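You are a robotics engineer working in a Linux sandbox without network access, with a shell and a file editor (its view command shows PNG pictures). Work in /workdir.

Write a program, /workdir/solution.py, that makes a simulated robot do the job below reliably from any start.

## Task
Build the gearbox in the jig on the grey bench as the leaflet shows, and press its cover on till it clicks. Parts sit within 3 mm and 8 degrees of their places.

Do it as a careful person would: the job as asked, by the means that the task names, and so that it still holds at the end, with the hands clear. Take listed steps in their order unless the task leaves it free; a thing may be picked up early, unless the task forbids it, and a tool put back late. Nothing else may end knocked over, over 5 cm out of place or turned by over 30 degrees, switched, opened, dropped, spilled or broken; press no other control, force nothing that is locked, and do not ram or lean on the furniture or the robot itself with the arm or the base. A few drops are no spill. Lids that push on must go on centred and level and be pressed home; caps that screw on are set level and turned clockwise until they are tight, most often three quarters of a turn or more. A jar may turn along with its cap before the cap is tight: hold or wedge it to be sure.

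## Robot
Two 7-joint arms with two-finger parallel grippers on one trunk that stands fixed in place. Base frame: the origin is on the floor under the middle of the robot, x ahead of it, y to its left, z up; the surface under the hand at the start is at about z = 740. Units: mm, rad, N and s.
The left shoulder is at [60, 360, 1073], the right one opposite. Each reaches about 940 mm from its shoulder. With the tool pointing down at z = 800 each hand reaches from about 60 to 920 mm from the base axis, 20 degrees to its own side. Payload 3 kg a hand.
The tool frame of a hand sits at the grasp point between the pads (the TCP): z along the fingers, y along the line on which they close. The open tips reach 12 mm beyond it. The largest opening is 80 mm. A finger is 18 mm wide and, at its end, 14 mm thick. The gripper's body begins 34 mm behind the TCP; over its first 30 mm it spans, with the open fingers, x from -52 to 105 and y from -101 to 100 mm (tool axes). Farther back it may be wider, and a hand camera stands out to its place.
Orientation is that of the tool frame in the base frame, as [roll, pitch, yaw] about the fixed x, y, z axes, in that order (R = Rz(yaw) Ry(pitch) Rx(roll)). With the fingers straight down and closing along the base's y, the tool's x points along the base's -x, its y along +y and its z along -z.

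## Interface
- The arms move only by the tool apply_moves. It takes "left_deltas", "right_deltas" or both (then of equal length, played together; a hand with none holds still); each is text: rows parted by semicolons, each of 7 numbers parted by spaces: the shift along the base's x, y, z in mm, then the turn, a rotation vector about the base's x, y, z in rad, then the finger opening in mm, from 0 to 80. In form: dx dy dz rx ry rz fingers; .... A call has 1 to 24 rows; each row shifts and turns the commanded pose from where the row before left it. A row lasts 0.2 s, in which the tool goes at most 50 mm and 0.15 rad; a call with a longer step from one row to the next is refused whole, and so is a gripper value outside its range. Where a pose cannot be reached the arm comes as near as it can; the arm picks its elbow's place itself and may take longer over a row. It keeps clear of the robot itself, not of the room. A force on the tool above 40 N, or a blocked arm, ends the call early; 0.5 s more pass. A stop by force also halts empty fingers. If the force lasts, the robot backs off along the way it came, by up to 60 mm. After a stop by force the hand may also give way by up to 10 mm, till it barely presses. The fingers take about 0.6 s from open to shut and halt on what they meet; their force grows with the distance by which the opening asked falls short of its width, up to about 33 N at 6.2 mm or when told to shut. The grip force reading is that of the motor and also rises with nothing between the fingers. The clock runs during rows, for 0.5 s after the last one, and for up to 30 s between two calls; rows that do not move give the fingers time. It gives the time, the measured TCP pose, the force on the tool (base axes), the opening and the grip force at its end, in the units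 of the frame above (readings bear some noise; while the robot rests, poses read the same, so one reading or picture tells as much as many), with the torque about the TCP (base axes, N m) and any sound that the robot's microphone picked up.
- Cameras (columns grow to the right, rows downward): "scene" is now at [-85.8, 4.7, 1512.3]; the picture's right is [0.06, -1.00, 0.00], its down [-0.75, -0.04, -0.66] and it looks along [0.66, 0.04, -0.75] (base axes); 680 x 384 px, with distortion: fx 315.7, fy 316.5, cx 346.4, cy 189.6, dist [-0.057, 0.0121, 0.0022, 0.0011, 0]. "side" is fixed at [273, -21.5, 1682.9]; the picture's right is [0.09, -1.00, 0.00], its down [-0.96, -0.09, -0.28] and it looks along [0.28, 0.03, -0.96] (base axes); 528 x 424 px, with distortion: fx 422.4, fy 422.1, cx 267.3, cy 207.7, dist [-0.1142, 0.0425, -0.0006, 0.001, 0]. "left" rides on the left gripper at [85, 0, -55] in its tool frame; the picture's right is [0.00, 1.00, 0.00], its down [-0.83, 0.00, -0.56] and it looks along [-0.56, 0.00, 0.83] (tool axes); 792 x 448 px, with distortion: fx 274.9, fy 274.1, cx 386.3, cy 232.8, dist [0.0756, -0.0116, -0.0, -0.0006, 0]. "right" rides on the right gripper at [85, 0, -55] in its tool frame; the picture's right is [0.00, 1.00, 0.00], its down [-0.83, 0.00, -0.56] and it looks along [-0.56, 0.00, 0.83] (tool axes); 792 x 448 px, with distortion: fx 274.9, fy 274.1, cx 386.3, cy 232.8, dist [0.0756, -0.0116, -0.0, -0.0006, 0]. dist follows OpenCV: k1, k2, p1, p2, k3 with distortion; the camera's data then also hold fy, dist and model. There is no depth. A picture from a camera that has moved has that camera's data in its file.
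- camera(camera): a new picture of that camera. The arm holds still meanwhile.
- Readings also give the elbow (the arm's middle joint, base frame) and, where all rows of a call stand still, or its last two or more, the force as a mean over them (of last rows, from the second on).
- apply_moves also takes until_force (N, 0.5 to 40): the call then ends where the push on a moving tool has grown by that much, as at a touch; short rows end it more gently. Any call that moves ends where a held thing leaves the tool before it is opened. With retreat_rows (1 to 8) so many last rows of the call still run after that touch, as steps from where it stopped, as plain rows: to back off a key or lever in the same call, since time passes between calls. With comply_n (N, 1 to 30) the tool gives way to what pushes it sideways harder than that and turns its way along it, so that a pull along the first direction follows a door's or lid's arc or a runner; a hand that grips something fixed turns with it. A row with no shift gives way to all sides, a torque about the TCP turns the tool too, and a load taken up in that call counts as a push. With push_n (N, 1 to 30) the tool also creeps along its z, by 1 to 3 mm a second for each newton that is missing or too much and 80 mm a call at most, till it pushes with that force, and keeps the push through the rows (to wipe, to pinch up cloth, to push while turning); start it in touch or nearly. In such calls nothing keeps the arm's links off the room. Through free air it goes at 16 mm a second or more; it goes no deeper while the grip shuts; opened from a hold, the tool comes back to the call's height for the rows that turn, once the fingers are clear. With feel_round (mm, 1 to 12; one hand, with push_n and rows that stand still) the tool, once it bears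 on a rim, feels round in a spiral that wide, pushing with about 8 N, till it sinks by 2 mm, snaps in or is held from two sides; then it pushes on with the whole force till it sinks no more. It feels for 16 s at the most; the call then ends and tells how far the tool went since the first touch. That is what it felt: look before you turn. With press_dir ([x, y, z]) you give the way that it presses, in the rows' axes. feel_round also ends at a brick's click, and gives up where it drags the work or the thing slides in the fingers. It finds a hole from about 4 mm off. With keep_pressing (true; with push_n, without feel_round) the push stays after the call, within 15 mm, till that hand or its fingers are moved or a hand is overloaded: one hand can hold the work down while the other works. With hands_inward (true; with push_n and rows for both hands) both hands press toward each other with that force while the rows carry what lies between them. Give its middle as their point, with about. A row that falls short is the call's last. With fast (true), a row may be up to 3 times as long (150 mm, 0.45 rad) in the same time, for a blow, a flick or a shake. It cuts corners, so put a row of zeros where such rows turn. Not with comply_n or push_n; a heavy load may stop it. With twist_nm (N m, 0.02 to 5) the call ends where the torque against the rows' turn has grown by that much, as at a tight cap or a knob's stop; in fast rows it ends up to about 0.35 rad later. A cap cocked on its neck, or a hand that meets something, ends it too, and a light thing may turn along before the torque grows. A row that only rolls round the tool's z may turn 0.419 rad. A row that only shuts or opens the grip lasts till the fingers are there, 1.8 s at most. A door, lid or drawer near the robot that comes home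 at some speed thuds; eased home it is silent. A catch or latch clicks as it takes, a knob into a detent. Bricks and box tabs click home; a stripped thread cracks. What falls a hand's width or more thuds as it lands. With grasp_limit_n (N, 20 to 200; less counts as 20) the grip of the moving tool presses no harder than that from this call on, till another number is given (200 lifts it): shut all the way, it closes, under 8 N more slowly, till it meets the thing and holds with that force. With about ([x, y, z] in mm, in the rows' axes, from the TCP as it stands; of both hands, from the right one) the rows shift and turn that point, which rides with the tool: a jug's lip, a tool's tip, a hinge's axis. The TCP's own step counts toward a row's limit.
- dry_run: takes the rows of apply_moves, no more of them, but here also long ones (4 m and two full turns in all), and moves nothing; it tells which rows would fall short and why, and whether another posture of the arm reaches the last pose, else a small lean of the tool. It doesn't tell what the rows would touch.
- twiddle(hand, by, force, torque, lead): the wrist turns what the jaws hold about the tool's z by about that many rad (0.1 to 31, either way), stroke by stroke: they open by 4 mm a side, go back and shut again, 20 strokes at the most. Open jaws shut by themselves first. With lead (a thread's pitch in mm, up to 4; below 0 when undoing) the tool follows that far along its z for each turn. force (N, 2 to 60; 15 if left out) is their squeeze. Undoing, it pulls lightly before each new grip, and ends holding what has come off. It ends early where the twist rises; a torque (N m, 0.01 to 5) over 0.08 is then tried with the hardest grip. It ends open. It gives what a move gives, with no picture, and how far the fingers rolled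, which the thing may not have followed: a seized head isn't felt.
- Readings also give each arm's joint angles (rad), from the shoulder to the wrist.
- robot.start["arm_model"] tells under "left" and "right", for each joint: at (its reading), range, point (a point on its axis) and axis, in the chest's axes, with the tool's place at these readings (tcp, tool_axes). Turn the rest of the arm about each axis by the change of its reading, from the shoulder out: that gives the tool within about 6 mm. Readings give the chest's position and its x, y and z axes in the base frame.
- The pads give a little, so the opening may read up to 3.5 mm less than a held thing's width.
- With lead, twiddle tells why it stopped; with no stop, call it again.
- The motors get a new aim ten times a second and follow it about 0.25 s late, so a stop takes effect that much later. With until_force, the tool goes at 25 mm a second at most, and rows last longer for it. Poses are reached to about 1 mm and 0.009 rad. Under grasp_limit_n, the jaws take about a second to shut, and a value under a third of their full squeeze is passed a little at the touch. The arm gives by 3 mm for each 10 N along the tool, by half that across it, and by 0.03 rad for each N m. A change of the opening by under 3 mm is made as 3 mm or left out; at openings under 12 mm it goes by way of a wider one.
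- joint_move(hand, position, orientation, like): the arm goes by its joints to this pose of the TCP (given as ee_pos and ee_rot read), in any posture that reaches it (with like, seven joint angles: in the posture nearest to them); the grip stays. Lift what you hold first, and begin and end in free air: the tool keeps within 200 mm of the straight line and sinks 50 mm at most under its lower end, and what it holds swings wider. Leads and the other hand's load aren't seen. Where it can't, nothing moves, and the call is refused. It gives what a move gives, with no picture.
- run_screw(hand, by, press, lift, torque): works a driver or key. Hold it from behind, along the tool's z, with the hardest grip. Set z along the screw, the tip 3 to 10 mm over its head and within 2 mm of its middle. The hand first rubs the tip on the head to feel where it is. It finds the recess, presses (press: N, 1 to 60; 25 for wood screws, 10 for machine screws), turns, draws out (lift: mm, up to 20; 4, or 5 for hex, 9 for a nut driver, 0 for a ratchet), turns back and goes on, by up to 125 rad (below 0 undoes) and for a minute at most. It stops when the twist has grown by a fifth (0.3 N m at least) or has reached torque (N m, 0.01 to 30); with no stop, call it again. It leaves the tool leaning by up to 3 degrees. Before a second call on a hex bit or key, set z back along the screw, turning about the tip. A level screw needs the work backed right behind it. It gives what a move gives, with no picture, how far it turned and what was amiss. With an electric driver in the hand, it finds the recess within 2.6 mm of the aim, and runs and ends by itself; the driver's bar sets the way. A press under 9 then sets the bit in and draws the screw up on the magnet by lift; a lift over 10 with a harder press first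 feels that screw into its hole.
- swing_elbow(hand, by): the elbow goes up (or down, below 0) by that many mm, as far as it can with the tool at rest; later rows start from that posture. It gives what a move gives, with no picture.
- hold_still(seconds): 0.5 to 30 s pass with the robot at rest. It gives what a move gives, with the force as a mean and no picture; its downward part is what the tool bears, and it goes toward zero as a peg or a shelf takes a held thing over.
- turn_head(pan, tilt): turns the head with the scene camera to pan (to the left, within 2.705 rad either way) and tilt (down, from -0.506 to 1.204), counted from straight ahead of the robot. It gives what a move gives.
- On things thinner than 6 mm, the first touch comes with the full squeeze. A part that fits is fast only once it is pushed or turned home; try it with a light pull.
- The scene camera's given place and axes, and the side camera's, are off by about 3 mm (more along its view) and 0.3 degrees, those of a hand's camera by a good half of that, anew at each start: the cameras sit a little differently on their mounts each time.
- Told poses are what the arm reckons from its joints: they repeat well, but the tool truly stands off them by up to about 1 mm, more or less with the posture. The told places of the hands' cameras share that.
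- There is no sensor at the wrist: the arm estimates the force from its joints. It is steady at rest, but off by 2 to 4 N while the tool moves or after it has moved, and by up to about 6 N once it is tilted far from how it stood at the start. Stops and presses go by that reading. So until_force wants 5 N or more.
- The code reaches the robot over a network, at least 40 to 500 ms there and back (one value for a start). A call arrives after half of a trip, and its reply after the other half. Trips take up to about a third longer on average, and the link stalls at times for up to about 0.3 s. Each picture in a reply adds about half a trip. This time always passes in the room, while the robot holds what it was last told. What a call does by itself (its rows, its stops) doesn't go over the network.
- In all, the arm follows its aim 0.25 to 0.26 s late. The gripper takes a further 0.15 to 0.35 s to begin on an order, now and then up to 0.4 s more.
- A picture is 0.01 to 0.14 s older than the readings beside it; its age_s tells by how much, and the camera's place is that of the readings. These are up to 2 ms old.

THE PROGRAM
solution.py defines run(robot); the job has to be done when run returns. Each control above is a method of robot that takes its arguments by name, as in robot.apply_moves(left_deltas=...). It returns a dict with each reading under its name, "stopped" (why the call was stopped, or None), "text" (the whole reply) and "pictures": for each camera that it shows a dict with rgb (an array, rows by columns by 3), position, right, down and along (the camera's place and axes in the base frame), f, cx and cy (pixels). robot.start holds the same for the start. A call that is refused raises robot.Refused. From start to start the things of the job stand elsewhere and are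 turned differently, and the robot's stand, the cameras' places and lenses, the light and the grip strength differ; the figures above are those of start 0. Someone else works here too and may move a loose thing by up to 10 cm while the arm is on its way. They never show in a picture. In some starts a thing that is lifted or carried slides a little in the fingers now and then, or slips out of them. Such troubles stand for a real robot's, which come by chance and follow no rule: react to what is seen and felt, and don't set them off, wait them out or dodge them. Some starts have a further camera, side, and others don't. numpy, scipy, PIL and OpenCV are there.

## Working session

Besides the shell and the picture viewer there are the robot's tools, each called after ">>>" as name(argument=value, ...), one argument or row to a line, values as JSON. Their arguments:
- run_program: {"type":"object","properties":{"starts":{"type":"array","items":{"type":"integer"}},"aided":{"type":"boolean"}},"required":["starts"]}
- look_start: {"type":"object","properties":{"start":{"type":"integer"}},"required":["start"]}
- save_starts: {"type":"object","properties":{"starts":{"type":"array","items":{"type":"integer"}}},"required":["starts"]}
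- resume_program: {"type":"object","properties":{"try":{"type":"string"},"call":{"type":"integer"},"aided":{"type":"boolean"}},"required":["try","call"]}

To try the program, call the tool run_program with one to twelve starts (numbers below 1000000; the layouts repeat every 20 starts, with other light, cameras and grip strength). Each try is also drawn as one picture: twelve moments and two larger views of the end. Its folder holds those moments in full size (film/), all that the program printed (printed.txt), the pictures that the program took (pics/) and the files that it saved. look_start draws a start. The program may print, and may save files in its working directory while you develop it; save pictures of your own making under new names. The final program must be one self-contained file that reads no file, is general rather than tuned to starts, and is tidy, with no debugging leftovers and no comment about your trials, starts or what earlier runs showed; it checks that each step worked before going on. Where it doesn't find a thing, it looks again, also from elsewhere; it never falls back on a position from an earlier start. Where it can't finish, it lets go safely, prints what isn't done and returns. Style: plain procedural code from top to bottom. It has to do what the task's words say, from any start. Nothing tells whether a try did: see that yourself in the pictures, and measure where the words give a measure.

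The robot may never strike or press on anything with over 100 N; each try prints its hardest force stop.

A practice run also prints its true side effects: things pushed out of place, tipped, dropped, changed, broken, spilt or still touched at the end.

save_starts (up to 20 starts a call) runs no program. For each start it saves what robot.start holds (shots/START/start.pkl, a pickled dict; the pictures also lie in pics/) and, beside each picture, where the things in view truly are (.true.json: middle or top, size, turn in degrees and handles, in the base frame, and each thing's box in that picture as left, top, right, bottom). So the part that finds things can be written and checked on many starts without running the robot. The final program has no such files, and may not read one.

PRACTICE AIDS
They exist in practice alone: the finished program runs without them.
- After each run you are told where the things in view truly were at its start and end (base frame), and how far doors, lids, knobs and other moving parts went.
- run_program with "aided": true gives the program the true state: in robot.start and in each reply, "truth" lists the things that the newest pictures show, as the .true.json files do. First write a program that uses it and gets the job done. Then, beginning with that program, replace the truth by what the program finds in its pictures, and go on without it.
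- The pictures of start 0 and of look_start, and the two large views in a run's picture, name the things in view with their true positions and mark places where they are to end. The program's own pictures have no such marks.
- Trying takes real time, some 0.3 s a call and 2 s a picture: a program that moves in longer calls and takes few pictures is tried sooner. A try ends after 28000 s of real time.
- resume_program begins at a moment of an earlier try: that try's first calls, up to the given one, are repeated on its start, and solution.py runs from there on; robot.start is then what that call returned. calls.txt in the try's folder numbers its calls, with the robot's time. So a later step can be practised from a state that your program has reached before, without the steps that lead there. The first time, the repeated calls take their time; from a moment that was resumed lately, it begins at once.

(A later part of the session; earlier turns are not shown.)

```bash
cd /workdir; cat dev/plan.py
```

```text
# ---------------------------------------------------------------- room for the hand

state = {}


SHOULDERS = {"left": np.array([60.0, 360.0, 1073.0]), "right": np.array([60.0, -360.0, 1073.0])}

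# Boxes round the gripper's body, its camera and the wrist in the tool's axes, each with the distance that it is to keep.
BODY = [((-31, 31), (-70, 70), (-105, -34), 5), ((-22, 22), (-101, 101), (-105, -34), 5),
        ((-53, -28), (-18, 18), (-78, -42), 5), ((31, 110), (-22, 22), (-80, -45), 5),
        ((-50, 50), (-50, 50), (-270, -105), 8)]


@lru_cache
def hand_boxes(narrow, wide):
    """Middles, half sizes and margins of the hand's boxes, the fingers' first, as they sweep between two openings."""
    finger = [((-9.2, 9.2), (narrow / 2, wide / 2 + 14), (-6, TIP), 0),
              ((-11, 11), (narrow / 2 + 4, wide / 2 + 28), (-34, -6), 1.5)]
    boxes = [(xs, side * np.array(ys), zs, margin) for xs, ys, zs, margin in finger for side in (1, -1)] + BODY
    spans = np.array([box[:3] for box in boxes], float)
    return spans.mean(axis=2), np.ptp(spans, axis=2) / 2, np.array([box[3] for box in boxes])


def bottoms(frame, gaps):
    """How low each of the hand's boxes reaches, with its margin."""
    middles, halves, margins = hand_boxes(*gaps)
    return carry(frame, middles)[:, 2] - halves @ np.abs(frame[2, :3]) - margins


def room(frame, gaps, pieces):
    """How many mm (5 at most) the hand has to spare at this pose, with the fingers anywhere between two openings."""
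    middles, halves, margins = hand_boxes(*gaps)
    least, bottom = 5.0, bottoms(frame, gaps).min()
    for piece in [bench_from(state["edge"])] + pieces:
        if least > -3 and piece["corners"][:, 2].max() + least > bottom:
            corners, normals = (piece["corners"] - frame[:3, 3]) @ frame[:3, :3], piece["planes"][:, :3] @ frame[:3, :3]
            if np.min(gaps_along(np.eye(3), corners, middles, halves) - margins) < least:
                axes = np.vstack([np.eye(3), normals, *np.cross(np.eye(3)[:, None], normals)])
                axes = unit(axes[np.linalg.norm(axes, axis=1) > 0.01])
                least = min(least, np.min(gaps_along(axes, corners, middles, halves) - margins))
    return least


def gaps_along(axes, corners, middles, halves):
    """For each box, the widest gap between it and the corners along any of the axes."""
    spans, centres, radii = corners @ axes.T, middles @ axes.T, halves @ np.abs(axes).T
    return (np.maximum(spans.min(axis=0) - centres, centres - spans.max(axis=0)) - radii).max(axis=1)


@lru_cache
def bench_from(edge):
    return block("", (edge, 2000), (-2000, 2000), (0, BENCH))


def bearing(hand, frame):
    return heading(frame[:3, 3] - SHOULDERS[hand])


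def wrist_angle(hand, frame):
    """How far the wrist is turned from the middle of its range at this pose, in degrees."""
    return (heading(frame[:3, 1]) - 90 - bearing(hand, frame) + 45 * np.sign(SHOULDERS[hand][1]) + 180) % 360 - 180


def strain(hand, frame):
    """0 for an easy pose, 1 where the arm's reach or the wrist's range ends."""
    x, y, z = carry(inverse(frame), SHOULDERS[hand])
    stretch = np.hypot(np.hypot(x, y) - 88, z + 207)
    return max(0.0, (stretch - 640) / 70, (abs(wrist_angle(hand, frame)) - 110) / 42)


def known_things(without=None):
    """The kit, the housing's walls and the parts where they were last seen."""
    pieces = placed(KIT + WALLS, state["housing"]) if "housing" in state else []
    for name, frame in state["parts"].items():
        if name != without:
            pieces += placed(MODELS[name], frame)
    return pieces


def obstacles(without=None):
    housing = placed(HOUSING, state["housing"]) if "housing" in state else []
    return state["leaflets"] + state["clutter"] + housing + known_things(without)


# ---------------------------------------------------------------- choosing a grip

def either_way(*angles):
    return [0] + [sign * angle for angle in angles for sign in (1, -1)]


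def grips(sites, width, tips, pitches=(0,), rolls=(0,), spins=(0,), slants=(0,), skews=(0,), slides=(0,), seats=False, cost=0):
    """A family of grips on a part, as frames of the tool in the part's axes.

    The fingers close along a site's y, and tips is where their ends lie from it. Pitches and rolls lean the tool on
    the part for good. Spins about a gear's axle count only while it takes the part, and so do slants, skews and
    slides, which the pads undo as they close. Only the grips that hold the part true to its axes are used to seat it.
    """
    found = []
    for site, tip, pitch, roll, twirl, slant, skew, slide, flip in product(
            sites, tips, pitches, rolls, spins, slants, skews, slides, (0, 180)):
        base = site @ turn("y", pitch) @ turn("x", roll)
        misfit = turn("y", twirl) @ turn("x", slant) @ turn("z", skew) @ shift(y=slide)
        tail = shift(*tip) @ shift(z=TIP) @ turn("z", flip) @ DOWN
        lean = abs(pitch) / 12 * seats + abs(roll) / 6 + abs(twirl) / 24 + (abs(slant) + abs(skew)) / 4 + abs(slide)
        found.append({"take": base @ misfit @ tail, "held": base @ tail, "seats": seats, "width": width,
                      "span": width + 2 * abs(slide), "cost": cost + lean})
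    return found


def gear_grips(middle, thickness, offset, heights, wheel, diameter):
    """Pinches on a gear's faces at these heights over its axle, grips across its wheel, and pinches on its axle."""
    pinches = [grips([shift(y=middle)], thickness, [(offset, 0, height)], spins=either_way(12, 24),
                     slants=either_way(7, 14, 20), seats=True, cost=cost) for height, cost in zip(heights, (0, 4))]
    across = [shift(y=wheel) @ ENDWISE]
    ends = [turn("x", side) @ shift(z=10) @ turn("z", twirl) for side in (90, -90) for twirl in range(0, 180, 30)]
    return (sum(pinches, []) + grips(across, diameter, [(0, 0, -2)], ANY_PITCH, cost=2)
            + grips(across, diameter, [(x, 0, -0.7) for x in either_way(6)], ANY_PITCH, cost=8)
            + grips(ends, 1.5, [(x, 0, -2) for x in either_way(6.5)], cost=14)
            + grips(across, diameter, [(0, 0, -2)], ANY_PITCH[::2], skews=either_way(8, 16, 24),
                    slides=either_way(1.5, 3, 4.5), cost=16))


ENDWISE = turn("z", 90)
ANY_PITCH = range(-180, 180, 6)
END_TIPS = [(0, 0, -2), (6, 0, -1.5), (-6, 0, -1.5)]
GRIPS = {
    "motor": grips([shift(-2)], 20, [(0, 0, -2)], either_way(6), seats=True)
    + grips([shift(-2), shift(3), shift(-7)], 20, [(0, 0, -2), (0, 0, -0.7)], either_way(6, 12), seats=True, cost=2)
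    + grips([shift(-2), shift(3), shift(-7)], 20, [(0, 0, -2), (0, 0, -0.7)], either_way(12, 24), either_way(12, 20))
    + grips([shift(-2), shift(3), shift(-7)], 20, [(0, 0, -2), (0, 0, -0.7)], ANY_PITCH, cost=3)
    + grips([shift(-2)], 19, [(0, 0, 1.5), (0, 0, 3.5)], either_way(12, 24), either_way(6, 12, 20), cost=12)
    + grips([shift(0.5) @ ENDWISE], 31, [(0, 0, -3.5), (6, 0, -2), (-6, 0, -2)], range(-180, 180, 12), cost=8)
    + grips([shift(0.5) @ ENDWISE], 31, [(0, 0, -3.5)], either_way(12, 24), cost=6),
    "crown gear": gear_grips(5.1, 2.2, 2, (4.0, 4.8), 5.1, 13.8),
    "spur gear": gear_grips(-3.55, 2.3, 4.5, (2.7,), -3.55, 9.8),
    "cam gear": gear_grips(-1.5, 12.2, 2, (1.3,), -6.35, 11.7),
    "plunger": grips([shift(2)], 7.5, [(0, 0, -0.5)], either_way(6, 12, 24), slants=either_way(10), seats=True)
    + grips([ENDWISE], 30, END_TIPS + [(x, 0, -0.3) for x in either_way(3, 6)], ANY_PITCH, cost=2),
    "lever": grips([shift(2)], 6.4, [(0, 0, 0)], either_way(6, 12, 24), slants=either_way(10), seats=True)
    + grips([shift(5) @ ENDWISE], 27.1, END_TIPS, ANY_PITCH, cost=2)
    + sum((grips([shift(18.6, 0, 7.9) @ turn("y", -25) @ turn("z", skew) @ shift(-14.3) @ ENDWISE for skew in either_way(3, 6)],
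                 28.6, [(side * (9.2 - depth), 0, -depth) for side in (1, -1)], range(-150, 151, 3), cost=26 - 14 * depth)
           for depth in (0.3, 0.8, 1.3)), [])
    + grips([shift(-2, 0, -2.9) @ turn("x", side) for side in (90, -90)], 13, [(0, 0, -2), (5, 0, -2), (-5, 0, -2)],
            either_way(6, 12, 24), cost=2),
    "cover": grips([shift(-3, 0, 1.5), shift(-20, 0, 1.5)], 24, [(0, 0, 0), (0, 0, 2)], either_way(6),
                   slants=either_way(6, 12), seats=True)
    + grips([shift(-18.85, 7.7, 5) @ ENDWISE], 72.1, [(11.4, 0, -3.5)], range(-45, 1, 9), cost=4)
    + grips([shift(-18.85, -7.7, 5) @ ENDWISE], 72.1, [(-11.4, 0, -3.5)], range(0, 46, 9), cost=4),
}
# How far above its seat each part is let go at the least and at the most, in mm.
DROPS = {"motor": (6.2, 6.2), "crown gear": (4, 6.5), "spur gear": (4, 6.5), "cam gear": (4, 6.5), "plunger": (6, 9.5),
         "lever": (3, 7), "cover": (4, 5)}


def tightness(spare):
    """The cost of having only so many mm to spare."""
    return 2 * max(0.0, 2 - spare) + 6 * max(0.0, 1 - spare) if spare > 0.1 else np.inf


def way_to_take(frame, hold, pieces):
    """The cost of coming to this pose with the fingers well open or only just open, and their openings shut and open."""
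    ways = []
    for play in (3.5, 6):
        gaps = hold["width"], hold["span"] + play
        spare = room(frame, gaps, pieces)
        if spare < 0.1:
            return min(ways + [(np.inf, gaps)])
        ways.append((6 - play + tightness(min(spare, room(frame @ shift(z=-12), gaps, pieces))), gaps))
    return min(ways)


def hand_cost(hand, frame):
    """The cost of the arm's strain at this pose, and of the failures that it has had there."""
    load = strain(hand, frame)
    doubt = sum(cost for other, pose, cost in state["doubts"]
                if other == hand and np.all(np.abs(frame - pose)[:3] < [0.15, 0.15, 0.15, 8]))
    return 10 * load ** 2 + doubt if load < 1 else np.inf


def free_spots(name):
    """Two places with room all round for the part and the fingers: one near the jig, one by the bench's front edge."""
    size, pieces, spots = np.ptp(corners_of(MODELS[name]), axis=0).max(), obstacles(name), []
    for xs in (np.arange(state["edge"] + 130, 620, 10), [state["edge"] + 65]):
        grid = np.stack(np.meshgrid(xs, np.arange(-250, 251, 10), [BENCH + 2]), -1).reshape(-1, 3)
        clear = np.minimum(distances(grid, pieces), size / 2 + 70)
        spots.append(grid[np.argmax(clear - 0.05 * np.linalg.norm(grid - state["housing"][:3, 3], axis=1)), :2])
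    return spots


TIPPY = ("motor", "plunger", "lever")
HALFWAY = 50


@lru_cache
def rests(name):
    """The poses in which the part may be let go over the bench, each with its cost.

    A part that lies upside down is turned over by way of a costly halfway pose.
    """
    rolls = either_way(4, 8, 16, 24)
    ways = [(roll, 0, abs(roll) / 2) for roll in rolls]
    if name == "lever":
        ways = [(roll, 25, abs(roll) / 2) for roll in either_way(3, 6)]
    if name in ("lever", "plunger"):
        ways += [(side + roll, 0, HALFWAY + abs(roll) / 2) for side in (90, -90) for roll in rolls]
    if name == "motor":
        ways += [(0, -lean, lean / 2) for lean in (12, 24, 36)]
        ways += [(0, -90 - lean, HALFWAY + abs(lean) / 2) for lean in either_way(5, 10, 15)]
    frames = [(turn("y", pitch) @ turn("x", roll), cost) for roll, pitch, cost in ways]
    return [(shift(z=BENCH + 0.5 - lowest(MODELS[name], frame)) @ frame, cost) for frame, cost in frames]


def way_to_lay(name, hand, hold, spots, budget):
    """The cost of the best pose of the tool from which the part comes to lie free and well turned, and that pose.

    At the spot by the bench's edge only the fingers are over the bench, so the hand can lean further.
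    """
    pieces, best = obstacles(name), (budget, None)
    seat_yaw = heading((state["housing"] @ SEATS[name])[:3, 0])
    for (spot, boxes, extra), (rest, cost) in product(zip(spots, (None, 4), (0, 8)), rests(name)):
        fall = max(0.0, BENCH + 0.9 - bottoms(rest @ hold["held"], hold["gaps"])[:boxes].min())
        for yaw in either_way(30, 60, 90, 120, 150) + [180]:
            total = cost + extra + fall + abs(yaw) / 45
            if fall > (4.5 if name in TIPPY and cost < HALFWAY else 12) or total >= best[0]:
                break
            frame = shift(*spot, fall) @ turn("z", seat_yaw + yaw) @ rest @ hold["held"]
            total += hand_cost(hand, frame)
            wrist_clear = frame[2, 2] < -0.64 or carry(frame, (0, 0, -120))[0] < state["edge"]
            if total < best[0] and wrist_clear and room(frame, hold["gaps"], pieces) > 0.4:
                best = total, frame
    return best


def sideways_aim(name):
    """How far beside its seat a part is let go. The cam gear's wheel has to pass close beside the spur gear's."""
    if name == "cam gear" and "spur gear" in state["parts"]:
        return np.clip(difference(state["housing"] @ SEATS["spur gear"], state["parts"]["spur gear"])[1] - 0.3, -0.6, 0)
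    return 0.15 if name == "spur gear" else 0.0


def way_to_seat(name, hand, hold):
    """The cost of the lowest pose of the tool from which the part can drop into its seat, and that pose."""
    pieces, (least, most) = obstacles(name), DROPS[name]
    for drop in np.arange(least, most + 0.1, 0.5):
        frame = state["housing"] @ shift(0, sideways_aim(name), drop) @ SEATS[name] @ hold["held"]
        if hand_cost(hand, frame) < np.inf and room(frame, hold["gaps"], pieces) > 0.9:
            return hand_cost(hand, frame) + drop - least, frame
    return np.inf, None


def surroundings(name):
    """The obstacles round the part. A gear in the rack tells best where the rack's posts are."""
    errors = state["parts"][name][:3, 3] - carry(state["housing"], RACK_SLOTS)
    error = errors[np.argmin(np.linalg.norm(errors, axis=1))]
    return placed(obstacles(name), shift(*error * (np.linalg.norm(error) < 3)))


def choose(name, preferred, may_seat):
    """The best plan for bringing the part to its seat, or else to a free spot from which that can be done."""
    frame, pieces, spots = state["parts"][name], surroundings(name), free_spots(name)
    best = {"cost": np.inf}
    for seats, hold in product((True, False) if may_seat else (False,), sorted(GRIPS[name], key=lambda hold: hold["cost"])):
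        take = frame @ hold["take"]
        cost = hold["cost"] + (0 if seats else 15) + 4 * (1 + take[2, 2])
        if cost >= best["cost"] or take[2, 2] > -0.6 or (seats and not hold["seats"]):
            continue
        extra, gaps = way_to_take(take, hold, pieces)
        cost, hold = cost + extra, dict(hold, gaps=gaps)
        for hand in SHOULDERS:
            so_far = cost + hand_cost(hand, take) + (hand != preferred)
            if so_far < best["cost"]:
                rest, put = (way_to_seat(name, hand, hold) if seats
                             else way_to_lay(name, hand, hold, spots, best["cost"] - so_far))
                if put is not None and so_far + rest < best["cost"]:
                    best = dict(hold, cost=so_far + rest, hand=hand, take=take, put=put, seats=seats)
    return best if best["cost"] < np.inf else None


def choose_nudge(name):
    """The hand, and the start and end of the stroke of its shut fingers, that best move the part into the open.

    The fingers push from behind, or drag the part by its top where there is no room behind it.
    """
    points, pieces, best = carry(state["parts"][name], corners_of(MODELS[name])), obstacles(name), (np.inf, None)
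    top = points[:, 2].max()
    for course, depth in product(range(0, 360, 15), (1.3, 2, 3.5, 5.5)):
        way = turn("z", course)[:3, 0]
        clear = [np.min(distances(points + far * way, pieces)) for far in (3, 10, 25)]
        caught = points[points[:, 2] > top - depth]
        leads = (0, 6, 8.5) if depth < 2 else (np.min((caught - caught.mean(axis=0)) @ way) - 11.5,)
        for hand, flip, aside, lead in product(SHOULDERS, (0, 180), (0, 9, -9), leads):
            start, end = (shift(*caught.mean(axis=0)[:2], top - depth + TIP) @ turn("z", course)
                          @ shift(lead + far, aside) @ turn("z", flip) @ DOWN for far in (0, 28))
            cost = (hand_cost(hand, start) - min(clear[-1], 20) / 2 - 2 * depth + (abs(aside) + max(lead, 0)) / 5
                    + 30 * (min(clear) < -1.5))
            if cost < best[0] and min(room(start + share * (end - start), (0, 0), pieces) for share in (0, 0.5, 1)) > 0.6:
                best = cost, (hand, start, end)
    return best[1]
```

```bash
cd /workdir; cat dev/find.py; cat dev/log.py; cat dev/x0.py dev/x.py; cat /tmp/l.sh /tmp/q.py /tmp/k.py
```

```text
# ---------------------------------------------------------------- finding things

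# Lowest and highest brightness, red over green, blue over green and saturation, counted against the bench's grey.
COLOUR_RANGES = {"blue": ((0.2, 0, 1.3, 0), (2, 0.9, 99, 1)), "green": ((0.2, 0, 0, 0), (2, 0.72, 0.85, 1)),
                 "yellow": ((0.3, 1.1, 0, 0), (2, 1.55, 0.5, 1)), "orange": ((0.3, 1.7, 0, 0), (2, 99, 0.8, 1)),
                 "white": ((1.25, 0.9, 0.9, 0), (9, 1.1, 1.1, 1)), "black": ((0, 0.8, 0.8, 0), (0.52, 1.2, 1.25, 1)),
                 "any": ((0.2, 0, 0, 0.35), (2, 99, 99, 1))}

# The ways in which each part may lie, as turns about its x and y.
POSTURES = {"motor": [(0, 0), (0, -90), (0, 22), (0, -22), (45, 0), (-45, 0), (90, 0)],
            "crown gear": [(20.5, 0), (0, 0), (-58, 0)],
            "spur gear": [(0, 0), (-18.5, 0), (38, 0)],
            "cam gear": [(0, 0), (-11, 0), (65, 0)],
            "plunger": [(0, 0), (84, 0), (-84, 0), (117, 0), (-117, 0), (180, 0)],
            "lever": [(0, 25), (0, 0), (0, 50), (55, 15), (-55, 15), (90, 0), (-90, 0), (180, -15)],
            "cover": [(0, 0), (30, 0), (-30, 0)]}

WORK_MIDDLE, WORK_REACH = np.array([580, 0]), np.array([310, 450])


def colour_marks(view, colour, known):
    """2 on pixels of this colour, 0 on those that the fingers or known things of this colour cover, else 1."""
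    light = view["rgb"] / np.median(view["rgb"], axis=(0, 1)) + 1e-3
    traits = np.dstack([light.mean(axis=2), light[..., 0] / light[..., 1], light[..., 2] / light[..., 1],
                        np.ptp(light, axis=2) / light.max(axis=2)])
    marks = 1 + cv2.inRange(traits, *COLOUR_RANGES[colour]) // 255
    for piece in view["blockers"] + [piece for piece in known if colour in (piece["colour"], "any")]:
        ring = cv2.convexHull(project(view, piece["corners"]).round().astype(np.int32))
        cv2.fillConvexPoly(marks, ring, 0)
        cv2.polylines(marks, [ring], True, 0, 5)
    return marks


def blobs(colour, views, middle, reach, step, known):
    """Clouds of points just above the bench that have this colour in most views that show them."""
    lines = [np.arange(-half, half, step) + centre for centre, half in zip(middle, reach)]
    grid = np.stack(np.meshgrid(*lines, np.arange(BENCH + 2, RIM + 6, 3), indexing="ij"), -1).astype(np.float32)
    flat = grid.reshape(len(grid), -1, 3)
    seen, votes = np.zeros((2, *flat.shape[:2]), np.uint8)
    for view in views:
        marks = cv2.dilate(colour_marks(view, colour, known), np.ones((3, 3), np.uint8))
        found = cv2.remap(marks, project(view, flat).astype(np.float32), None, cv2.INTER_NEAREST)
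        seen += found > 0
        votes += found > 1
    labels, _ = ndimage.label(((votes >= 2) & (votes >= 0.7 * seen)).reshape(grid.shape[:3]), np.ones((3, 3, 3)))
    return [grid[box][labels[box] == index + 1].astype(float) for index, box in enumerate(ndimage.find_objects(labels))]


def long_axis(cloud):
    return np.linalg.eigh(np.cov(cloud[:, :2].T, bias=True))[1][:, -1]


def best_views(views, point, count):
    """The nearest views that show the point."""
    eyes = [view["camera"][:3, 3] for view in views]
    showing = [(np.linalg.norm(point - eye), index) for index, (view, eye) in enumerate(zip(views, eyes))
               if in_picture(view, project(view, point), 15) and first_hits(view["blockers"], eye, [point - eye])[0] < 0]
    return [views[index] for _, index in sorted(showing)[:count]]


def find_leaflets(head_view, views):
    """The frames of the two leaflets: where a bright sheet of their size best stands out from the bench."""
    rim = [(0, y, 5) for y in np.linspace(-195, 195, 14)] + [(x, y, 5 + 2 * x) for y in (-210, 210) for x in (10, 20, 30)]
    inward = np.array([(2.7, 0, 5.4)] * 14 + [(0, 6, 0)] * 3 + [(0, -6, 0)] * 3)
    feet = np.stack(np.meshgrid(np.arange(600, 1050, 5), np.arange(-950, 700, 8), [BENCH]), -1).reshape(-1, 1, 3)
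    yaws, scores = np.arange(-24, 25, 2), []
    for yaw in yaws:
        inner, outer = (sample(colour_map(head_view, "paper"), project(head_view, feet + carry(turn("z", yaw), rim + step)))
                        for step in (inward, -inward))
        scores.append(np.clip(inner - outer, -10, 25).mean(axis=1) * (outer.min(axis=1) > 0))
    scores, frames = np.array(scores), []
    for _ in range(2):
        which, where = np.unravel_index(np.argmax(scores), scores.shape)
        guess = shift(*feet[where, 0]) @ turn("z", yaws[which])
        if scores.max() > 10:
            frames.append(fit(LEAFLET, guess, [head_view] + views, (10, 10, 0.1, 0.1, 0.1, 3), (5, 3, 2), spacing=8)[0])
        scores[:, np.abs(feet[:, 0, 1] - guess[1, 3]) < 400] = 0
    return frames


def find_bench_edge(head_view):
    """The x of the bench's front edge: the first place, coming from the jig, where the picture turns dark."""
    xs = np.arange(470, 100, -2)
    grid = np.stack(np.meshgrid(xs, np.arange(-150, 151, 10), [BENCH]), -1)[:, :, 0]
    light = np.median(sample(colour_map(head_view, "white"), project(head_view, grid)), axis=0)
    return xs[np.argmax(np.r_[light[:-1] < 0.7 * np.median(light[:20]), True])]


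def find_kit(views):
    """The frame of the jig with its holders, and how well it fits."""
    results = [(None, 0.0)]
    for cloud in blobs("orange", views, WORK_MIDDLE, WORK_REACH, 3, []):
        middle, along = cloud.mean(axis=0), long_axis(cloud)
        lengths = (cloud[:, :2] - middle[:2]) @ along
        if 90 < np.ptp(lengths) < 150:
            for way in (along, -along):
                guess = shift(*middle[:2] + along * (lengths.min() + lengths.max()) / 2, RIM) @ turn("z", heading(way))
                results.append(fit(KIT + HOUSING, guess, views, (9, 9, 0.1, 0.1, 0.1, 5), (10, 8, 5, 3, 2), spacing=5))
    return max(results, key=lambda result: result[1])


def find_clutter(views, known):
    """Upright prisms round the other colourful things on the bench."""
    clouds = [cloud for cloud in blobs("any", views, WORK_MIDDLE, WORK_REACH + 100, 4, known)
              if len(cloud) > 50 and np.median(distances(cloud, known)) > 20]
    return [solid("", np.vstack([cloud * [1, 1, 0] + [x, y, z] for x, y in product((-2, 2), repeat=2)
                                 for z in (BENCH, BENCH + 38)])) for cloud in clouds]


def shows_tabs(view, frame):
    """Whether the motor's two brass tabs stand out from its blue cap on the top side of this frame."""
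    grid = np.stack(np.meshgrid([-14.2, -13.5, -12.8], np.arange(-5.5, 5.6, 0.5), [7.6]), -1)[:, :, 0]
    red, _, blue = sample(view["rgb"].astype(np.float32), project(view, carry(frame, grid))).T
    brass = (red - blue) / (red + blue + 1)
    return np.max(np.minimum(brass[:, :6].max(axis=1), brass[:, -6:].max(axis=1)) - brass[:, 9:14].mean(axis=1)) > 0.2


def shading_misfit(model, frame, view, middle):
    """How much of the light and shade in a strip round middle is not explained by the faces of the model at frame."""
    along, across = (grid.reshape(-1, 1) for grid in np.meshgrid(np.arange(-18, 18, 0.4), np.arange(-6, 6, 0.4)))
    eye = view["camera"][:3, 3]
    points = middle[:3, 3] + along * middle[:3, 0] + across * unit(np.cross(middle[:3, 3] - eye, middle[:3, 0]))
    light = sample(colour_map(view, "white"), project(view, points[None]))[0]
    which, normals = first_hits(placed(model, frame), eye, points - eye)
    beside = which[:, None] < 0
    terms = np.hstack([~beside, normals, np.maximum(normals[:, 2:], 0), beside, beside * along, beside * across])
    return np.std(light - terms @ np.linalg.lstsq(terms, light, rcond=None)[0]) / (np.std(light) + 1e-6)


def filling(model, frame, view):
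    """The share of points inside the model at which the view has the model's colour."""
    points = np.vstack([(piece["corners"].mean(axis=0) * (1 - share) + piece["corners"] * share)
                        for piece in model for share in (0.25, 0.5, 0.75)])
    pixels = project(view, carry(frame, points)).astype(np.float32)
    return np.mean(cv2.remap(colour_marks(view, model[0]["colour"], []), pixels[None], None, cv2.INTER_NEAREST) == 2)


def completed(name, frame, share, views, around):
    """Settles what a part's outline tells little about. Returns the frame and how well it fits.

    A gear's x is set level, the motor's z goes by its tabs, the plunger is tried in each way that it can rest, and
    the lever has to be dark all over, unlike a shadow's edge.
    """
    model = MODELS[name]
    if "gear" in name:
        return frame @ spin([0, np.arctan2(frame[2, 0], frame[2, 2]), 0]), share
    if name == "motor":
        sights = unit(np.array([view["camera"][:3, 3] - frame[:3, 3] for view in views]))
        facing = max(frame, frame @ turn("x", 180), key=lambda side: np.max(sights @ side[:3, 2]))
        return facing if any(shows_tabs(view, facing) for view in views) else facing @ turn("x", 180), share
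    if name == "plunger":
        level = frame @ spin([-np.arctan2(frame[2, 1], frame[2, 2]), 0, 0])
        results = [fit(model, level @ turn("z", yaw) @ turn("x", roll), views, (2, 2, 2, 0.02, 4, 4), (3, 2), around, 0.4)
                   for yaw in (0, 180) for roll, _ in POSTURES[name]]
        cradled = frame[2, 3] > BENCH + 10
        return max(results, key=lambda result: result[1] + 0.06 * (cradled and result[0][2, 2] > 0.9)
                   - np.mean([shading_misfit(model, result[0], view, frame) for view in views]))
    if name == "lever":
        share *= min(1.0, np.mean([filling(model, frame, view) for view in views]) / 0.4)
    return frame, share


def possible(model, frame, around):
    """Whether a part could lie like this, without being sunk into the bench or into other things."""
    sunk = distances(carry(frame, corners_of(model)), around) < -1.5
    return lowest(model, frame) > BENCH - 4 and sunk.mean() < 0.1


def lies_flat(name, middle, around):
    """The motor, whose grey outline tells little on the bench, can only rest on a flat face where nothing props it up."""
    return name == "motor" and distances(middle, around) > 17


def pose_in(name, cloud, views, around):
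    """The part's pose that best explains a cloud of its colour, and how well it does."""
    model = MODELS[name]
    coloured = corners_of([piece for piece in model if piece["colour"] == model[0]["colour"]])
    centre, middle = ((points.min(axis=0) + points.max(axis=0)) / 2 for points in (coloured, cloud))
    views = best_views(views, middle, 3)
    if len(views) < 2:
        return None, 0.0
    wide = 4 * views[0]["f"] / np.linalg.norm(middle - views[0]["camera"][:3, 3])
    tilt = 0.3 if lies_flat(name, middle, around) else 8
    rough = []
    for roll, pitch in POSTURES[name][:2 if tilt < 1 else None]:
        for yaw in heading(long_axis(cloud)) + np.arange(0, 360, 180 if name == "cover" else 30):
            guess = shift(*middle) @ turn("z", yaw) @ turn("y", pitch) @ turn("x", roll) @ shift(*-centre)
            height = lowest(model, guess) - BENCH
            for sink in (0, height) if 2 < abs(height) < 12 else (0,):
                rough.append(fit(model, shift(z=-sink) @ guess, views, (5, 5, 5, tilt, tilt, 20),
                                 (wide, wide, wide / 2, 3), around, 1.5))
    rough.sort(key=lambda result: -result[1])
    results = [fit(model, frame, views, (3, 3, 3, tilt, tilt, 10), (4, 3, 2, 2), around) for frame, _ in rough[:5]]
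    results = [result for result in results if possible(model, result[0], around)]
    return completed(name, *max(results, key=lambda result: result[1]), views, around) if results else (None, 0.0)


def find_part(name, views, middle, reach, known):
    """The poses, best first, at which the views may show the part within reach of middle, each with how well it fits."""
    model = MODELS[name]
    size = np.ptp(corners_of(model), axis=0).max()
    step = 1.0 if max(reach) < 100 else 2.0
    results = []
    for cloud in blobs(model[0]["colour"], views, middle, reach, step, known):
        extent = np.ptp(cloud[:, :2], axis=0).max()
        if len(cloud) * step ** 2 > 60 and size / 4 < extent < 1.2 * size + 16:
            results.append(pose_in(name, cloud, views, known))
    return sorted((result for result in results if result[1] > 0), key=lambda result: -result[1])


# DEBUG
import pickle, time
np.set_printoptions(precision=1, suppress=True, linewidth=170)
LOG, TR, KEEP = [], {}, []
NAMES = {'motor': 'pinion motor', 'crown gear': 'yellow crown gear', 'spur gear': 'blue spur gear', 'cam gear': 'green cam gear', 'plunger': 'white plunger', 'lever': 'black lever', 'cover': 'labelled cover', 'housing': 'open housing'}
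CALLS = [0]
def log(*a):
    with open('log.txt', 'a') as f: print('%4d %4.0f' % (CALLS[0], state['readings']['t']), *a, file=f)
def dd(a, b):
    d = difference(a, b); d[3:] *= 57.3; return d
def take_picture(camera):
    r = state["robot"].camera(camera=camera)
    for t in r.get('truth', []): TR[t['name']] = t
    return r["pictures"][camera]
def tr(name, F=None):
    t = TR.get(NAMES[name])
    if not t: return ''
    return 'T%s y%d t%d' % (np.array(t['centre']) - middle_of(name, F) if F is not None else np.array(t['centre']), t['yaw'], t['tilt'])
def keep(tag, views, name, frame, **k):
    with open('keep.pkl', 'ab') as f:
        pickle.dump(dict(tag=tag, views=[dict(v, maps={}, rgb=cv2.imencode('.png', v['rgb'])[1]) for v in views], name=name, frame=frame, housing=state['housing'], parts=dict(state['parts']), truth=dict(TR), call=CALLS[0], **k), f)
def descr(F):
    return '%s y%d p%d r%d' % (F[:3, 3], (yaw_of(F) + 180) % 360 - 180, np.degrees(np.arcsin(F[2, 0])), np.degrees(np.arcsin(F[2, 1])))
def note(name, hand, views, found, guess):
    F, s = max(found, key=lambda r: r[1])
    e = dd(state['housing'] @ SEATS[name], F)
    log('look', name, hand, ['%.2f' % r[1] for r in found], 'SEAT %s' % e if np.linalg.norm(e[:3]) < 15 else 'at %s moved %s' % (F[:3, 3], dd(guess, F)), tr(name, F), 'H', state['housing'][:3, 3])
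    keep('look', views, name, F, guess=guess)
def note_hand(name, hand, view, frame, seen, share):
    sight = unit(middle_of(name, frame) - view["camera"][:3, 3]); d = middle_of(name, seen) - middle_of(name, frame)
    r = view['camera'][:3, 0]; extra = ''
    H = state['housing']
    if np.linalg.norm(frame[:2, 3] - H[:2, 3]) < 45 and name != 'cover':
        around = placed(JIG, H) + placed(MODELS[name], frame) + [p for n, f in state['parts'].items() for p in placed(MODELS[n], f)]
        H2, s2 = fit(HOUSING, H, [view], (2, 2, .01, .01, .01, 1), around=around, spacing=1)
        extra = 'Hagain %s %.2f' % (dd(H @ shift(SEATS[name][0, 3]), H2 @ shift(SEATS[name][0, 3]))[[0, 1, 5]], s2)
    log('   hand', np.array([d @ r, d @ np.cross(sight, r), d @ sight]), dd(frame, seen)[3:], '%.2f' % share, 'gap', opening(hand), tr(name, frame), extra)
    keep('hand', [view], name, frame, tool=tool(hand), seen=seen)
def note_plan(name, p):
    if p is None: log('NO PLAN', name)
    else: log('plan', name, p['hand'], 'seat' if p['seats'] else 'RELAY', 'c%.1f' % p['cost'], p['gaps'], 'take', descr(p['take']), 'put', descr(p['put']), 'drop %.1f' % (p['put'] @ inverse(p['held']) - state['housing'] @ SEATS[name])[2, 3])
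def note_press(hand, force):
    log('press', force, '%.1f' % (tool(hand)[2, 3] - state['housing'][2, 3] - TIP), state['readings'].get('heard'), state['readings'][hand + '_wrist_force'])
class Spy:
    def __init__(self, robot): self.robot = robot; self.start = robot.start; self.Refused = robot.Refused
    def __getattr__(self, key):
        def call(**k):
            r = getattr(self.robot, key)(**k); CALLS[0] += 1
            if r.get('stopped') or r.get('heard'): log('!!', key, {a: b for a, b in k.items() if 'deltas' not in a}, r.get('stopped'), r.get('heard'))
            return r
        return call
def wrap(name, show=lambda r: not r):
    f = globals()[name]
    def g(*a, **k):
        r = f(*a, **k)
        if show(r): log('..', name, [x for x in a if isinstance(x, (str, int))], r if np.isscalar(r) or r is None else '')
        return r
    globals()[name] = g
for n in ('travel', 'settle', 'in_reach', 'look_at', 'fit_housing'): wrap(n)
wrap('take', lambda r: r is None); wrap('search', lambda r: True); wrap('nudge', lambda r: True); wrap('calibrate', lambda r: True)
_ready = get_ready
def get_ready():
    r = _ready()
    t = TR.get('gearbox leaflet')
    if t:
        L = shift(*t['centre'][:2], 740) @ turn('z', t['yaw'] + 90) @ shift(-96.5)
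        log('leaflet', [carry(inverse(L), p['corners'][[0, 3]])[:, :2].ravel() for p in state['leaflets']])
    log('ready', [n for n in MODELS if n not in state['parts'] or NAMES[n] in TR and np.linalg.norm(np.array(TR[NAMES[n]]['centre']) - middle_of(n, state['parts'][n])) > 5], len(state['clutter']))
    return r
_run = run
def run(robot):
    t0 = time.time()
    _run(Spy(robot))
    T = {t['name']: t for t in state['readings'].get('truth', [])}
    if all(n in T for n in NAMES.values()):
        H = shift(*T['open housing']['centre']) @ turn('z', T['open housing']['yaw']) @ shift(z=6)
        log('final', *['%s%s' % (n[:3], np.r_[carry(inverse(H), T[NAMES[n]]['centre']) - middle_of(n, SEATS[n]), (T[NAMES[n]]['yaw'] - T['open housing']['yaw'] + 90) % 180 - 90, T[NAMES[n]]['tilt'] * ('gear' not in n)].round().astype(int)) for n in MODELS])
    log('end', round(time.time() - t0))
def revive(robot, run_, call):
    K = []
    with open(f'/workdir/runs/{run_}/keep.pkl', 'rb') as f:
        while True:
            try: K.append(pickle.load(f))
            except EOFError: break
    k = [k for k in K if k['call'] <= call][-1]
    state.clear()
    state.update(robot=robot, readings=robot.hold_still(seconds=0.5), mount={}, parts=k['parts'], leaflets=[], housing=k['housing'], jig=k['housing'],
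                 edge=k['housing'][0, 3] - 365, clutter=[], mistaken=[], doubts=[], measured_by=None, hand="left", sounds="", random=np.random.default_rng(0))
    state["aim"] = {hand: tool(hand) for hand in SHOULDERS}
    state['gap'] = {hand: 80.0 for hand in SHOULDERS}
    for j in K:
        if j['tag'] == 'hand':
            m = inverse(j['tool']) @ j['views'][0]['camera']
            L = [l for l in open(f'/workdir/runs/{run_}/log.txt') if ' plan ' in l and int(l.split()[0]) <= j['call']][-1]
            state['mount']['left' if ' left ' in L else 'right'] = m
    return k
def trial():
    n = int(open('/tmp/trial.txt').read()); open('/tmp/trial.txt', 'w').write(str(n + 1)); return n
def both_mounts():
    for hand, side in (("left", 1), ("right", -1)):
        if hand not in state['mount']:
            use(hand); travel(hand, upright(400, side * 420, 850)); calibrate(hand); park(hand)
def run(robot):
    print(robot.start['text'][:420])
    k = revive(robot, '055_start78', 276); hand = 'left'; name = 'cam gear'
    held = inverse(k['tool']) @ k['frame']
    H = state['housing']; goal = H @ shift(0, -0.6, 4) @ SEATS[name]
    print(dd(goal, tool(hand) @ held))
# usage: l.sh run from to
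cat /workdir/runs/$1/log.txt | awk -v a=${2:-0} -v b=${3:-9999} '$1>=a && $1<=b' | grep -v "${4:-   hand}" | sed 's/ H \[.*//; s/; the commanded pose.*//; s/  */ /g; s/\[ /[/g; s/the force on the tool changed by as much as was asked/touch/; s/apply_moves//; s/moved \[[^]]*\]//' | cut -c1-170
import sys; sys.path.insert(0,'/workdir/dev')
from data import *
import time
exec(open('/workdir/dev/find.py').read())
exec(open('/workdir/dev/plan.py').read())
np.set_printoptions(precision=1,suppress=True,linewidth=200)
def descr(F): return '%s yaw %d tilt %d/%d'%(F[:3,3],heading(F[:3,1])-90,np.degrees(np.arcsin(F[2,0])),np.degrees(np.arcsin(F[2,1])))
for a in sys.argv[1:]:
    run,c=a.split(':'); k=[k for k in kept(run) if k['call']==int(c)][-1]; n=k['name']; H=k['housing']
    state.update(housing=H,edge=H[0,3]-368,doubts=[],clutter=[],leaflets=[],parts=dict(k['parts'])); state['parts'][n]=k['frame']
    t0=time.time(); p=choose(n,None,True); t1=time.time()
    print(a,n,'%.1fs'%(t1-t0),p and ('%.1f'%p['cost'],p['gaps'],descr(p['take']),'room %.1f'%room(p['take'],p['gaps'],obstacles(n))))
    s=choose_nudge(n); print('   nudge %.1fs'%(time.time()-t1),s and (descr(s[1]),(s[2]-s[1])[:2,3]), 'part',k['frame'][:3,3])
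import sys; sys.path.insert(0,'/workdir/dev')
from data import *
ims=[];lab=[]
for a in sys.argv[1:]:
    run,calls=a.split(':'); K=kept(run)
    for c in calls.split(','):
        seat=c.endswith('s'); c=int(c.rstrip('s'))
        for k in K:
            if k['call']==c:
                n=k['name']; F=k['housing']@SEATS[n] if seat else k['frame']; e=140 if n=='cover' else 50
                for v in k['views']:
                    ims.append(over(v,MODELS[n],F,e,e*.8,300/e,around=known_of(k),right=v['camera'][:3,0])); lab.append(f'{c} {n}')
sheet(ims,5 if len(ims)%3 else 3 if len(ims)<10 else 6,labels=lab)
```

```bash
cd /workdir; ls runs | tail -20; grep -n "cover" runs/055_start72/log.txt | cut -c1-260 | head -70
```

```text
049_start68
050_start67
051_start70
052_start61
053_start65
054_start45
055_start72
055_start73
055_start74
055_start75
055_start76
055_start77
055_start78
055_start79
055_start80
055_start81
055_start82
055_start83
056_start78
057_start78
54: 432  682 look cover right ['1.04'] at [ 775.3 -135.4  750. ] moved [-0.1  1.7  1.1 -0.6  0.1  0.1] T[-0.3  0.4 -0.7] y-90 t0 H [715.5  29.4 760.7]
55: 434  682 plan cover right RELAY c19.2 (72.1, 78.1) take [ 791.2 -116.6  766.6] y0 p-18 r0 put [545.9  48.8 757.1] y0 p-18 r0 drop -20.2
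57: 448  703 .. take ['cover'] None
58: 457  713 look cover right ['1.04'] at [ 770.8 -137.3  750.1] moved [ 1.9 -4.5  0.1 -0.4  0.2 -3. ] T[ 0.2  0.3 -0.8] y-93 t0 H [715.5  29.4 760.7]
59: 459  713 plan cover right RELAY c19.8 (72.1, 78.1) take [ 783.8 -119.2  768.7] y177 p35 r0 put [541.9  48.8 759.1] y179 p35 r0 drop -20.2
61: 465  731 .. take ['cover'] None
62: 475  749 look cover right ['1.03'] at [ 769.4 -137.2  750.2] moved [-0.  -1.5  0.1 -0.   0.1 -0.1] T[-0.4  0.3 -0.9] y-93 t0 H [715.5  29.4 760.7]
63: 477  749 plan cover right RELAY c21.3 (72.1, 78.1) take [ 782.4 -119.2  768.9] y176 p35 r0 put [541.9  48.8 759.1] y179 p35 r0 drop -20.2
64: 482  763 .. nudge ['cover'] True
65: 491  774 look cover right ['1.01'] at [ 782.3 -134.4  750. ] moved [ 0.8 -0.7 -0.1  0.1 -0.1 13.1] T[-0.3  0.5 -0.7] y-80 t0 H [715.5  29.4 760.7]
66: 493  774 plan cover right RELAY c23.9 (72.1, 78.1) take [ 788.7 -114.3  769.2] y-169 p44 r0 put [539.8  48.8 759.6] y179 p45 r0 drop -20.2
68: 505  801 .. take ['cover'] None
69: 515  819 look cover right ['0.95'] at [ 782.4 -137.6  751.4] moved [  3.2  -0.4   1.4 -28.9   7.3  -0.8] T[ 0.2  0.8 -0.5] y-82 t30 H [715.5  29.4 760.7]
70: 515  819 NO PLAN cover
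71: 520  832 .. nudge ['cover'] True
72: 528  846 look cover right ['0.15'] at [ 802.  -140.5  741.6] moved [ -1.7  12.2  -4.8  -6.6   1.  -10.1] T[-17.8   1.8   4.6] y-87 t31 H [715.5  29.4 760.7]
73: 528  846 .. look_at ['cover', 'right'] False
74: 559  899 look cover right ['0.96'] at [ 785.3 -139.5  746. ] moved [ 0.2  2.   1.8  2.  -0.2 -2.9] T[-0.7  0.4 -0.1] y-87 t31 H [715.5  29.4 760.7]
75: 559  899 .. search ['cover'] True
76: 566  908 look cover right ['0.97'] at [ 785.3 -139.5  746.1] moved [-0.  -0.1  0.1 -0.1 -0.   0.2] T[-0.6  0.4 -0.2] y-87 t31 H [715.5  29.4 760.7]
77: 566  908 NO PLAN cover
78: 571  921 .. nudge ['cover'] True
79: 578  933 look cover right ['0.19'] at [ 805.6 -142.8  733.1] moved [ -3.1  14.1  -6.8  -5.8  -1.1 -11.6] T[-21.4   3.6  13.1] y-87 t31 H [715.5  29.4 760.7]
80: 578  933 .. look_at ['cover', 'right'] False
81: 609  987 look cover right ['0.98'] at [ 785.2 -139.5  746.1] moved [-0.   1.4  1.4  1.4 -0.  -1.5] T[-0.5  0.4 -0.2] y-87 t31 H [715.5  29.4 760.7]
82: 609  987 .. search ['cover'] True
83: 616  997 look cover right ['1.02'] at [ 785.4 -139.5  746.2] moved [ 0.   0.1  0.2 -0.1  0.  -0. ] T[-0.8  0.4 -0.3] y-87 t31 H [715.5  29.4 760.7]
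84: 616  997 NO PLAN cover
85: 621 1010 .. nudge ['cover'] True
86: 629 1025 look cover right ['0.24'] at [ 806.5 -134.9  730. ] moved [-13.8  17.9  -8.1  -6.2   0.6  -7.6] T[-22.3  -4.2  16.2] y-87 t31 H [715.5  29.4 760.7]
87: 629 1025 .. look_at ['cover', 'right'] False
88: 660 1078 look cover right ['1.02'] at [ 785.2 -139.6  746.1] moved [-0.1  2.5  1.3  1.4 -0.1 -2. ] T[-0.6  0.4 -0.2] y-87 t31 H [715.5  29.4 760.7]
89: 660 1078 .. search ['cover'] True
90: 667 1089 look cover right ['1.02'] at [ 785.2 -139.7  746.4] moved [ 0.2 -0.2  0.2 -0.3  0.1  0.3] T[-0.5  0.6 -0.4] y-87 t31 H [715.5  29.4 760.7]
91: 667 1089 NO PLAN cover
92: 672 1102 .. nudge ['cover'] True
93: 680 1115 look cover right ['1.01'] at [ 789.3 -140.4  745.8] moved [-6.9 -6.1 -4.1  0.1  1.4 -3.9] T[-0.6  0.4  0.1] y-90 t30 H [715.5  29.4 760.7]
94: 680 1115 NO PLAN cover
96: 685 1130 .. nudge ['cover'] True
97: 692 1140 look cover right ['0.52', '1.00', '0.31'] at [ 775.2 -139.9  750.2] moved [-0.4 -5.1  1.3 29.8 -0.4  3.1] T[-0.2 -0.  -0.9] y-88 t0 H [715.5  29.4 760.7]
98: 694 1140 plan cover right RELAY c21.6 (72.1, 78.1) take [ 790.4 -120.5  766.7] y2 p-17 r0 put [545.9  48.8 757.1] y0 p-18 r0 drop -20.2
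100: 712 1170 .. take ['cover'] None
101: 721 1180 look cover right ['0.15', '0.84', '0.16'] at [ 761.4 -138.6  746.9] moved [ -2.  -13.7  -3.4   5.3   0.2  -1.7] T[ 0.   0.6 -1.6] y-89 t30 H [715.5  29.4 760.7]
102: 723 1180 plan cover right seat c13.4 (24, 30) take [ 756.9 -117.3  761.9] y92 p5 r-16 put [715.6  50.9 780.1] y89 p6 r0 drop 4.0
103: 739 1207 look cover right ['0.87'] at [ 761.5 -138.6  746.7] moved [ 0.1  0.1 -0.2 -0.3  0.   0.3] T[-0.1  0.7 -1.4] y-89 t30 H [715.3  29.5 760.3]
104: 741 1207 plan cover right seat c13.5 (24, 30) take [ 757.  -117.4  761.7] y92 p5 r-16 put [715.5  51.  779.7] y89 p6 r0 drop 4.0
108: 786 1271 look cover right ['1.02'] SEAT [-0.3  0.2  1.2 -0.5 -0.1 -1.9] T[ 0.4  0.2 -0.2] y-92 t0 H [715.3  29.5 760.3]
```

```bash
cd /workdir; sed -n 54,62p runs/055_start72/log.txt | cut -c1-260; sed -n 433,470p runs/055_start72/calls.txt | cut -c1-250; ls runs/055_start72 runs/055_start72/pics | head -30
```

```text
 432  682 look cover right ['1.04'] at [ 775.3 -135.4  750. ] moved [-0.1  1.7  1.1 -0.6  0.1  0.1] T[-0.3  0.4 -0.7] y-90 t0 H [715.5  29.4 760.7]
 434  682 plan cover right RELAY c19.2 (72.1, 78.1) take [ 791.2 -116.6  766.6] y0 p-18 r0 put [545.9  48.8 757.1] y0 p-18 r0 drop -20.2
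 437  688    hand [-0.   0.1 -0.3] [-0.4  0.2  0.3] 0.99 gap 80.0 T[-0.3  0.4 -0.7] y-90 t0 
 448  703 .. take ['cover'] None
 457  713 look cover right ['1.04'] at [ 770.8 -137.3  750.1] moved [ 1.9 -4.5  0.1 -0.4  0.2 -3. ] T[ 0.2  0.3 -0.8] y-93 t0 H [715.5  29.4 760.7]
 459  713 plan cover right RELAY c19.8 (72.1, 78.1) take [ 783.8 -119.2  768.7] y177 p35 r0 put [541.9  48.8 759.1] y179 p35 r0 drop -20.2
 463  727    hand [-0.1 -0.2 -0.2] [ 0.1 -0.1 -0.4] 0.99 gap 78.0 T[ 0.2  0.3 -0.8] y-93 t0 
 465  731 .. take ['cover'] None
 475  749 look cover right ['1.03'] at [ 769.4 -137.2  750.2] moved [-0.  -1.5  0.1 -0.   0.1 -0.1] T[-0.4  0.3 -0.9] y-93 t0 H [715.5  29.4 760.7]
433 683.9 s dry_run
434 684.1 s dry_run
435 685.4 s apply_moves
436 687.9 s apply_moves
437 688.2 s camera
438 690.2 s apply_moves
439 691.4 s apply_moves
440 692.6 s apply_moves
441 693.8 s apply_moves
442 695.1 s apply_moves
443 696.2 s apply_moves
444 697.5 s apply_moves
445 698.6 s apply_moves
446 700.2 s apply_moves
447 701.7 s apply_moves
448 703.3 s apply_moves
449 703.7 s dry_run
450 704.1 s dry_run
451 705.3 s apply_moves
452 707.7 s apply_moves
453 708.1 s camera
454 710.5 s apply_moves
455 710.8 s camera
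456 713.2 s apply_moves
457 713.5 s camera
458 714.6 s dry_run
459 714.9 s dry_run
460 716.0 s apply_moves
461 721.7 s apply_moves
462 726.9 s apply_moves
463 727.2 s camera
464 729.2 s apply_moves
465 730.6 s apply_moves
466 731.0 s dry_run
467 731.3 s dry_run
468 732.5 s apply_moves
469 738.2 s apply_moves
470 743.8 s apply_moves
runs/055_start72:
calls.txt
film
film.png
keep.pkl
log.txt
pics
printed.txt
solution.py

runs/055_start72/pics:
000_left.json
000_left.png
000_right.json
000_right.png
000_scene.json
000_scene.png
000_side.json
000_side.png
006_left.json
006_left.png
008_left.json
008_left.png
014_right.json
014_right.png
016_right.json
016_right.png
020_scene.json
020_scene.png
023_left.json
```

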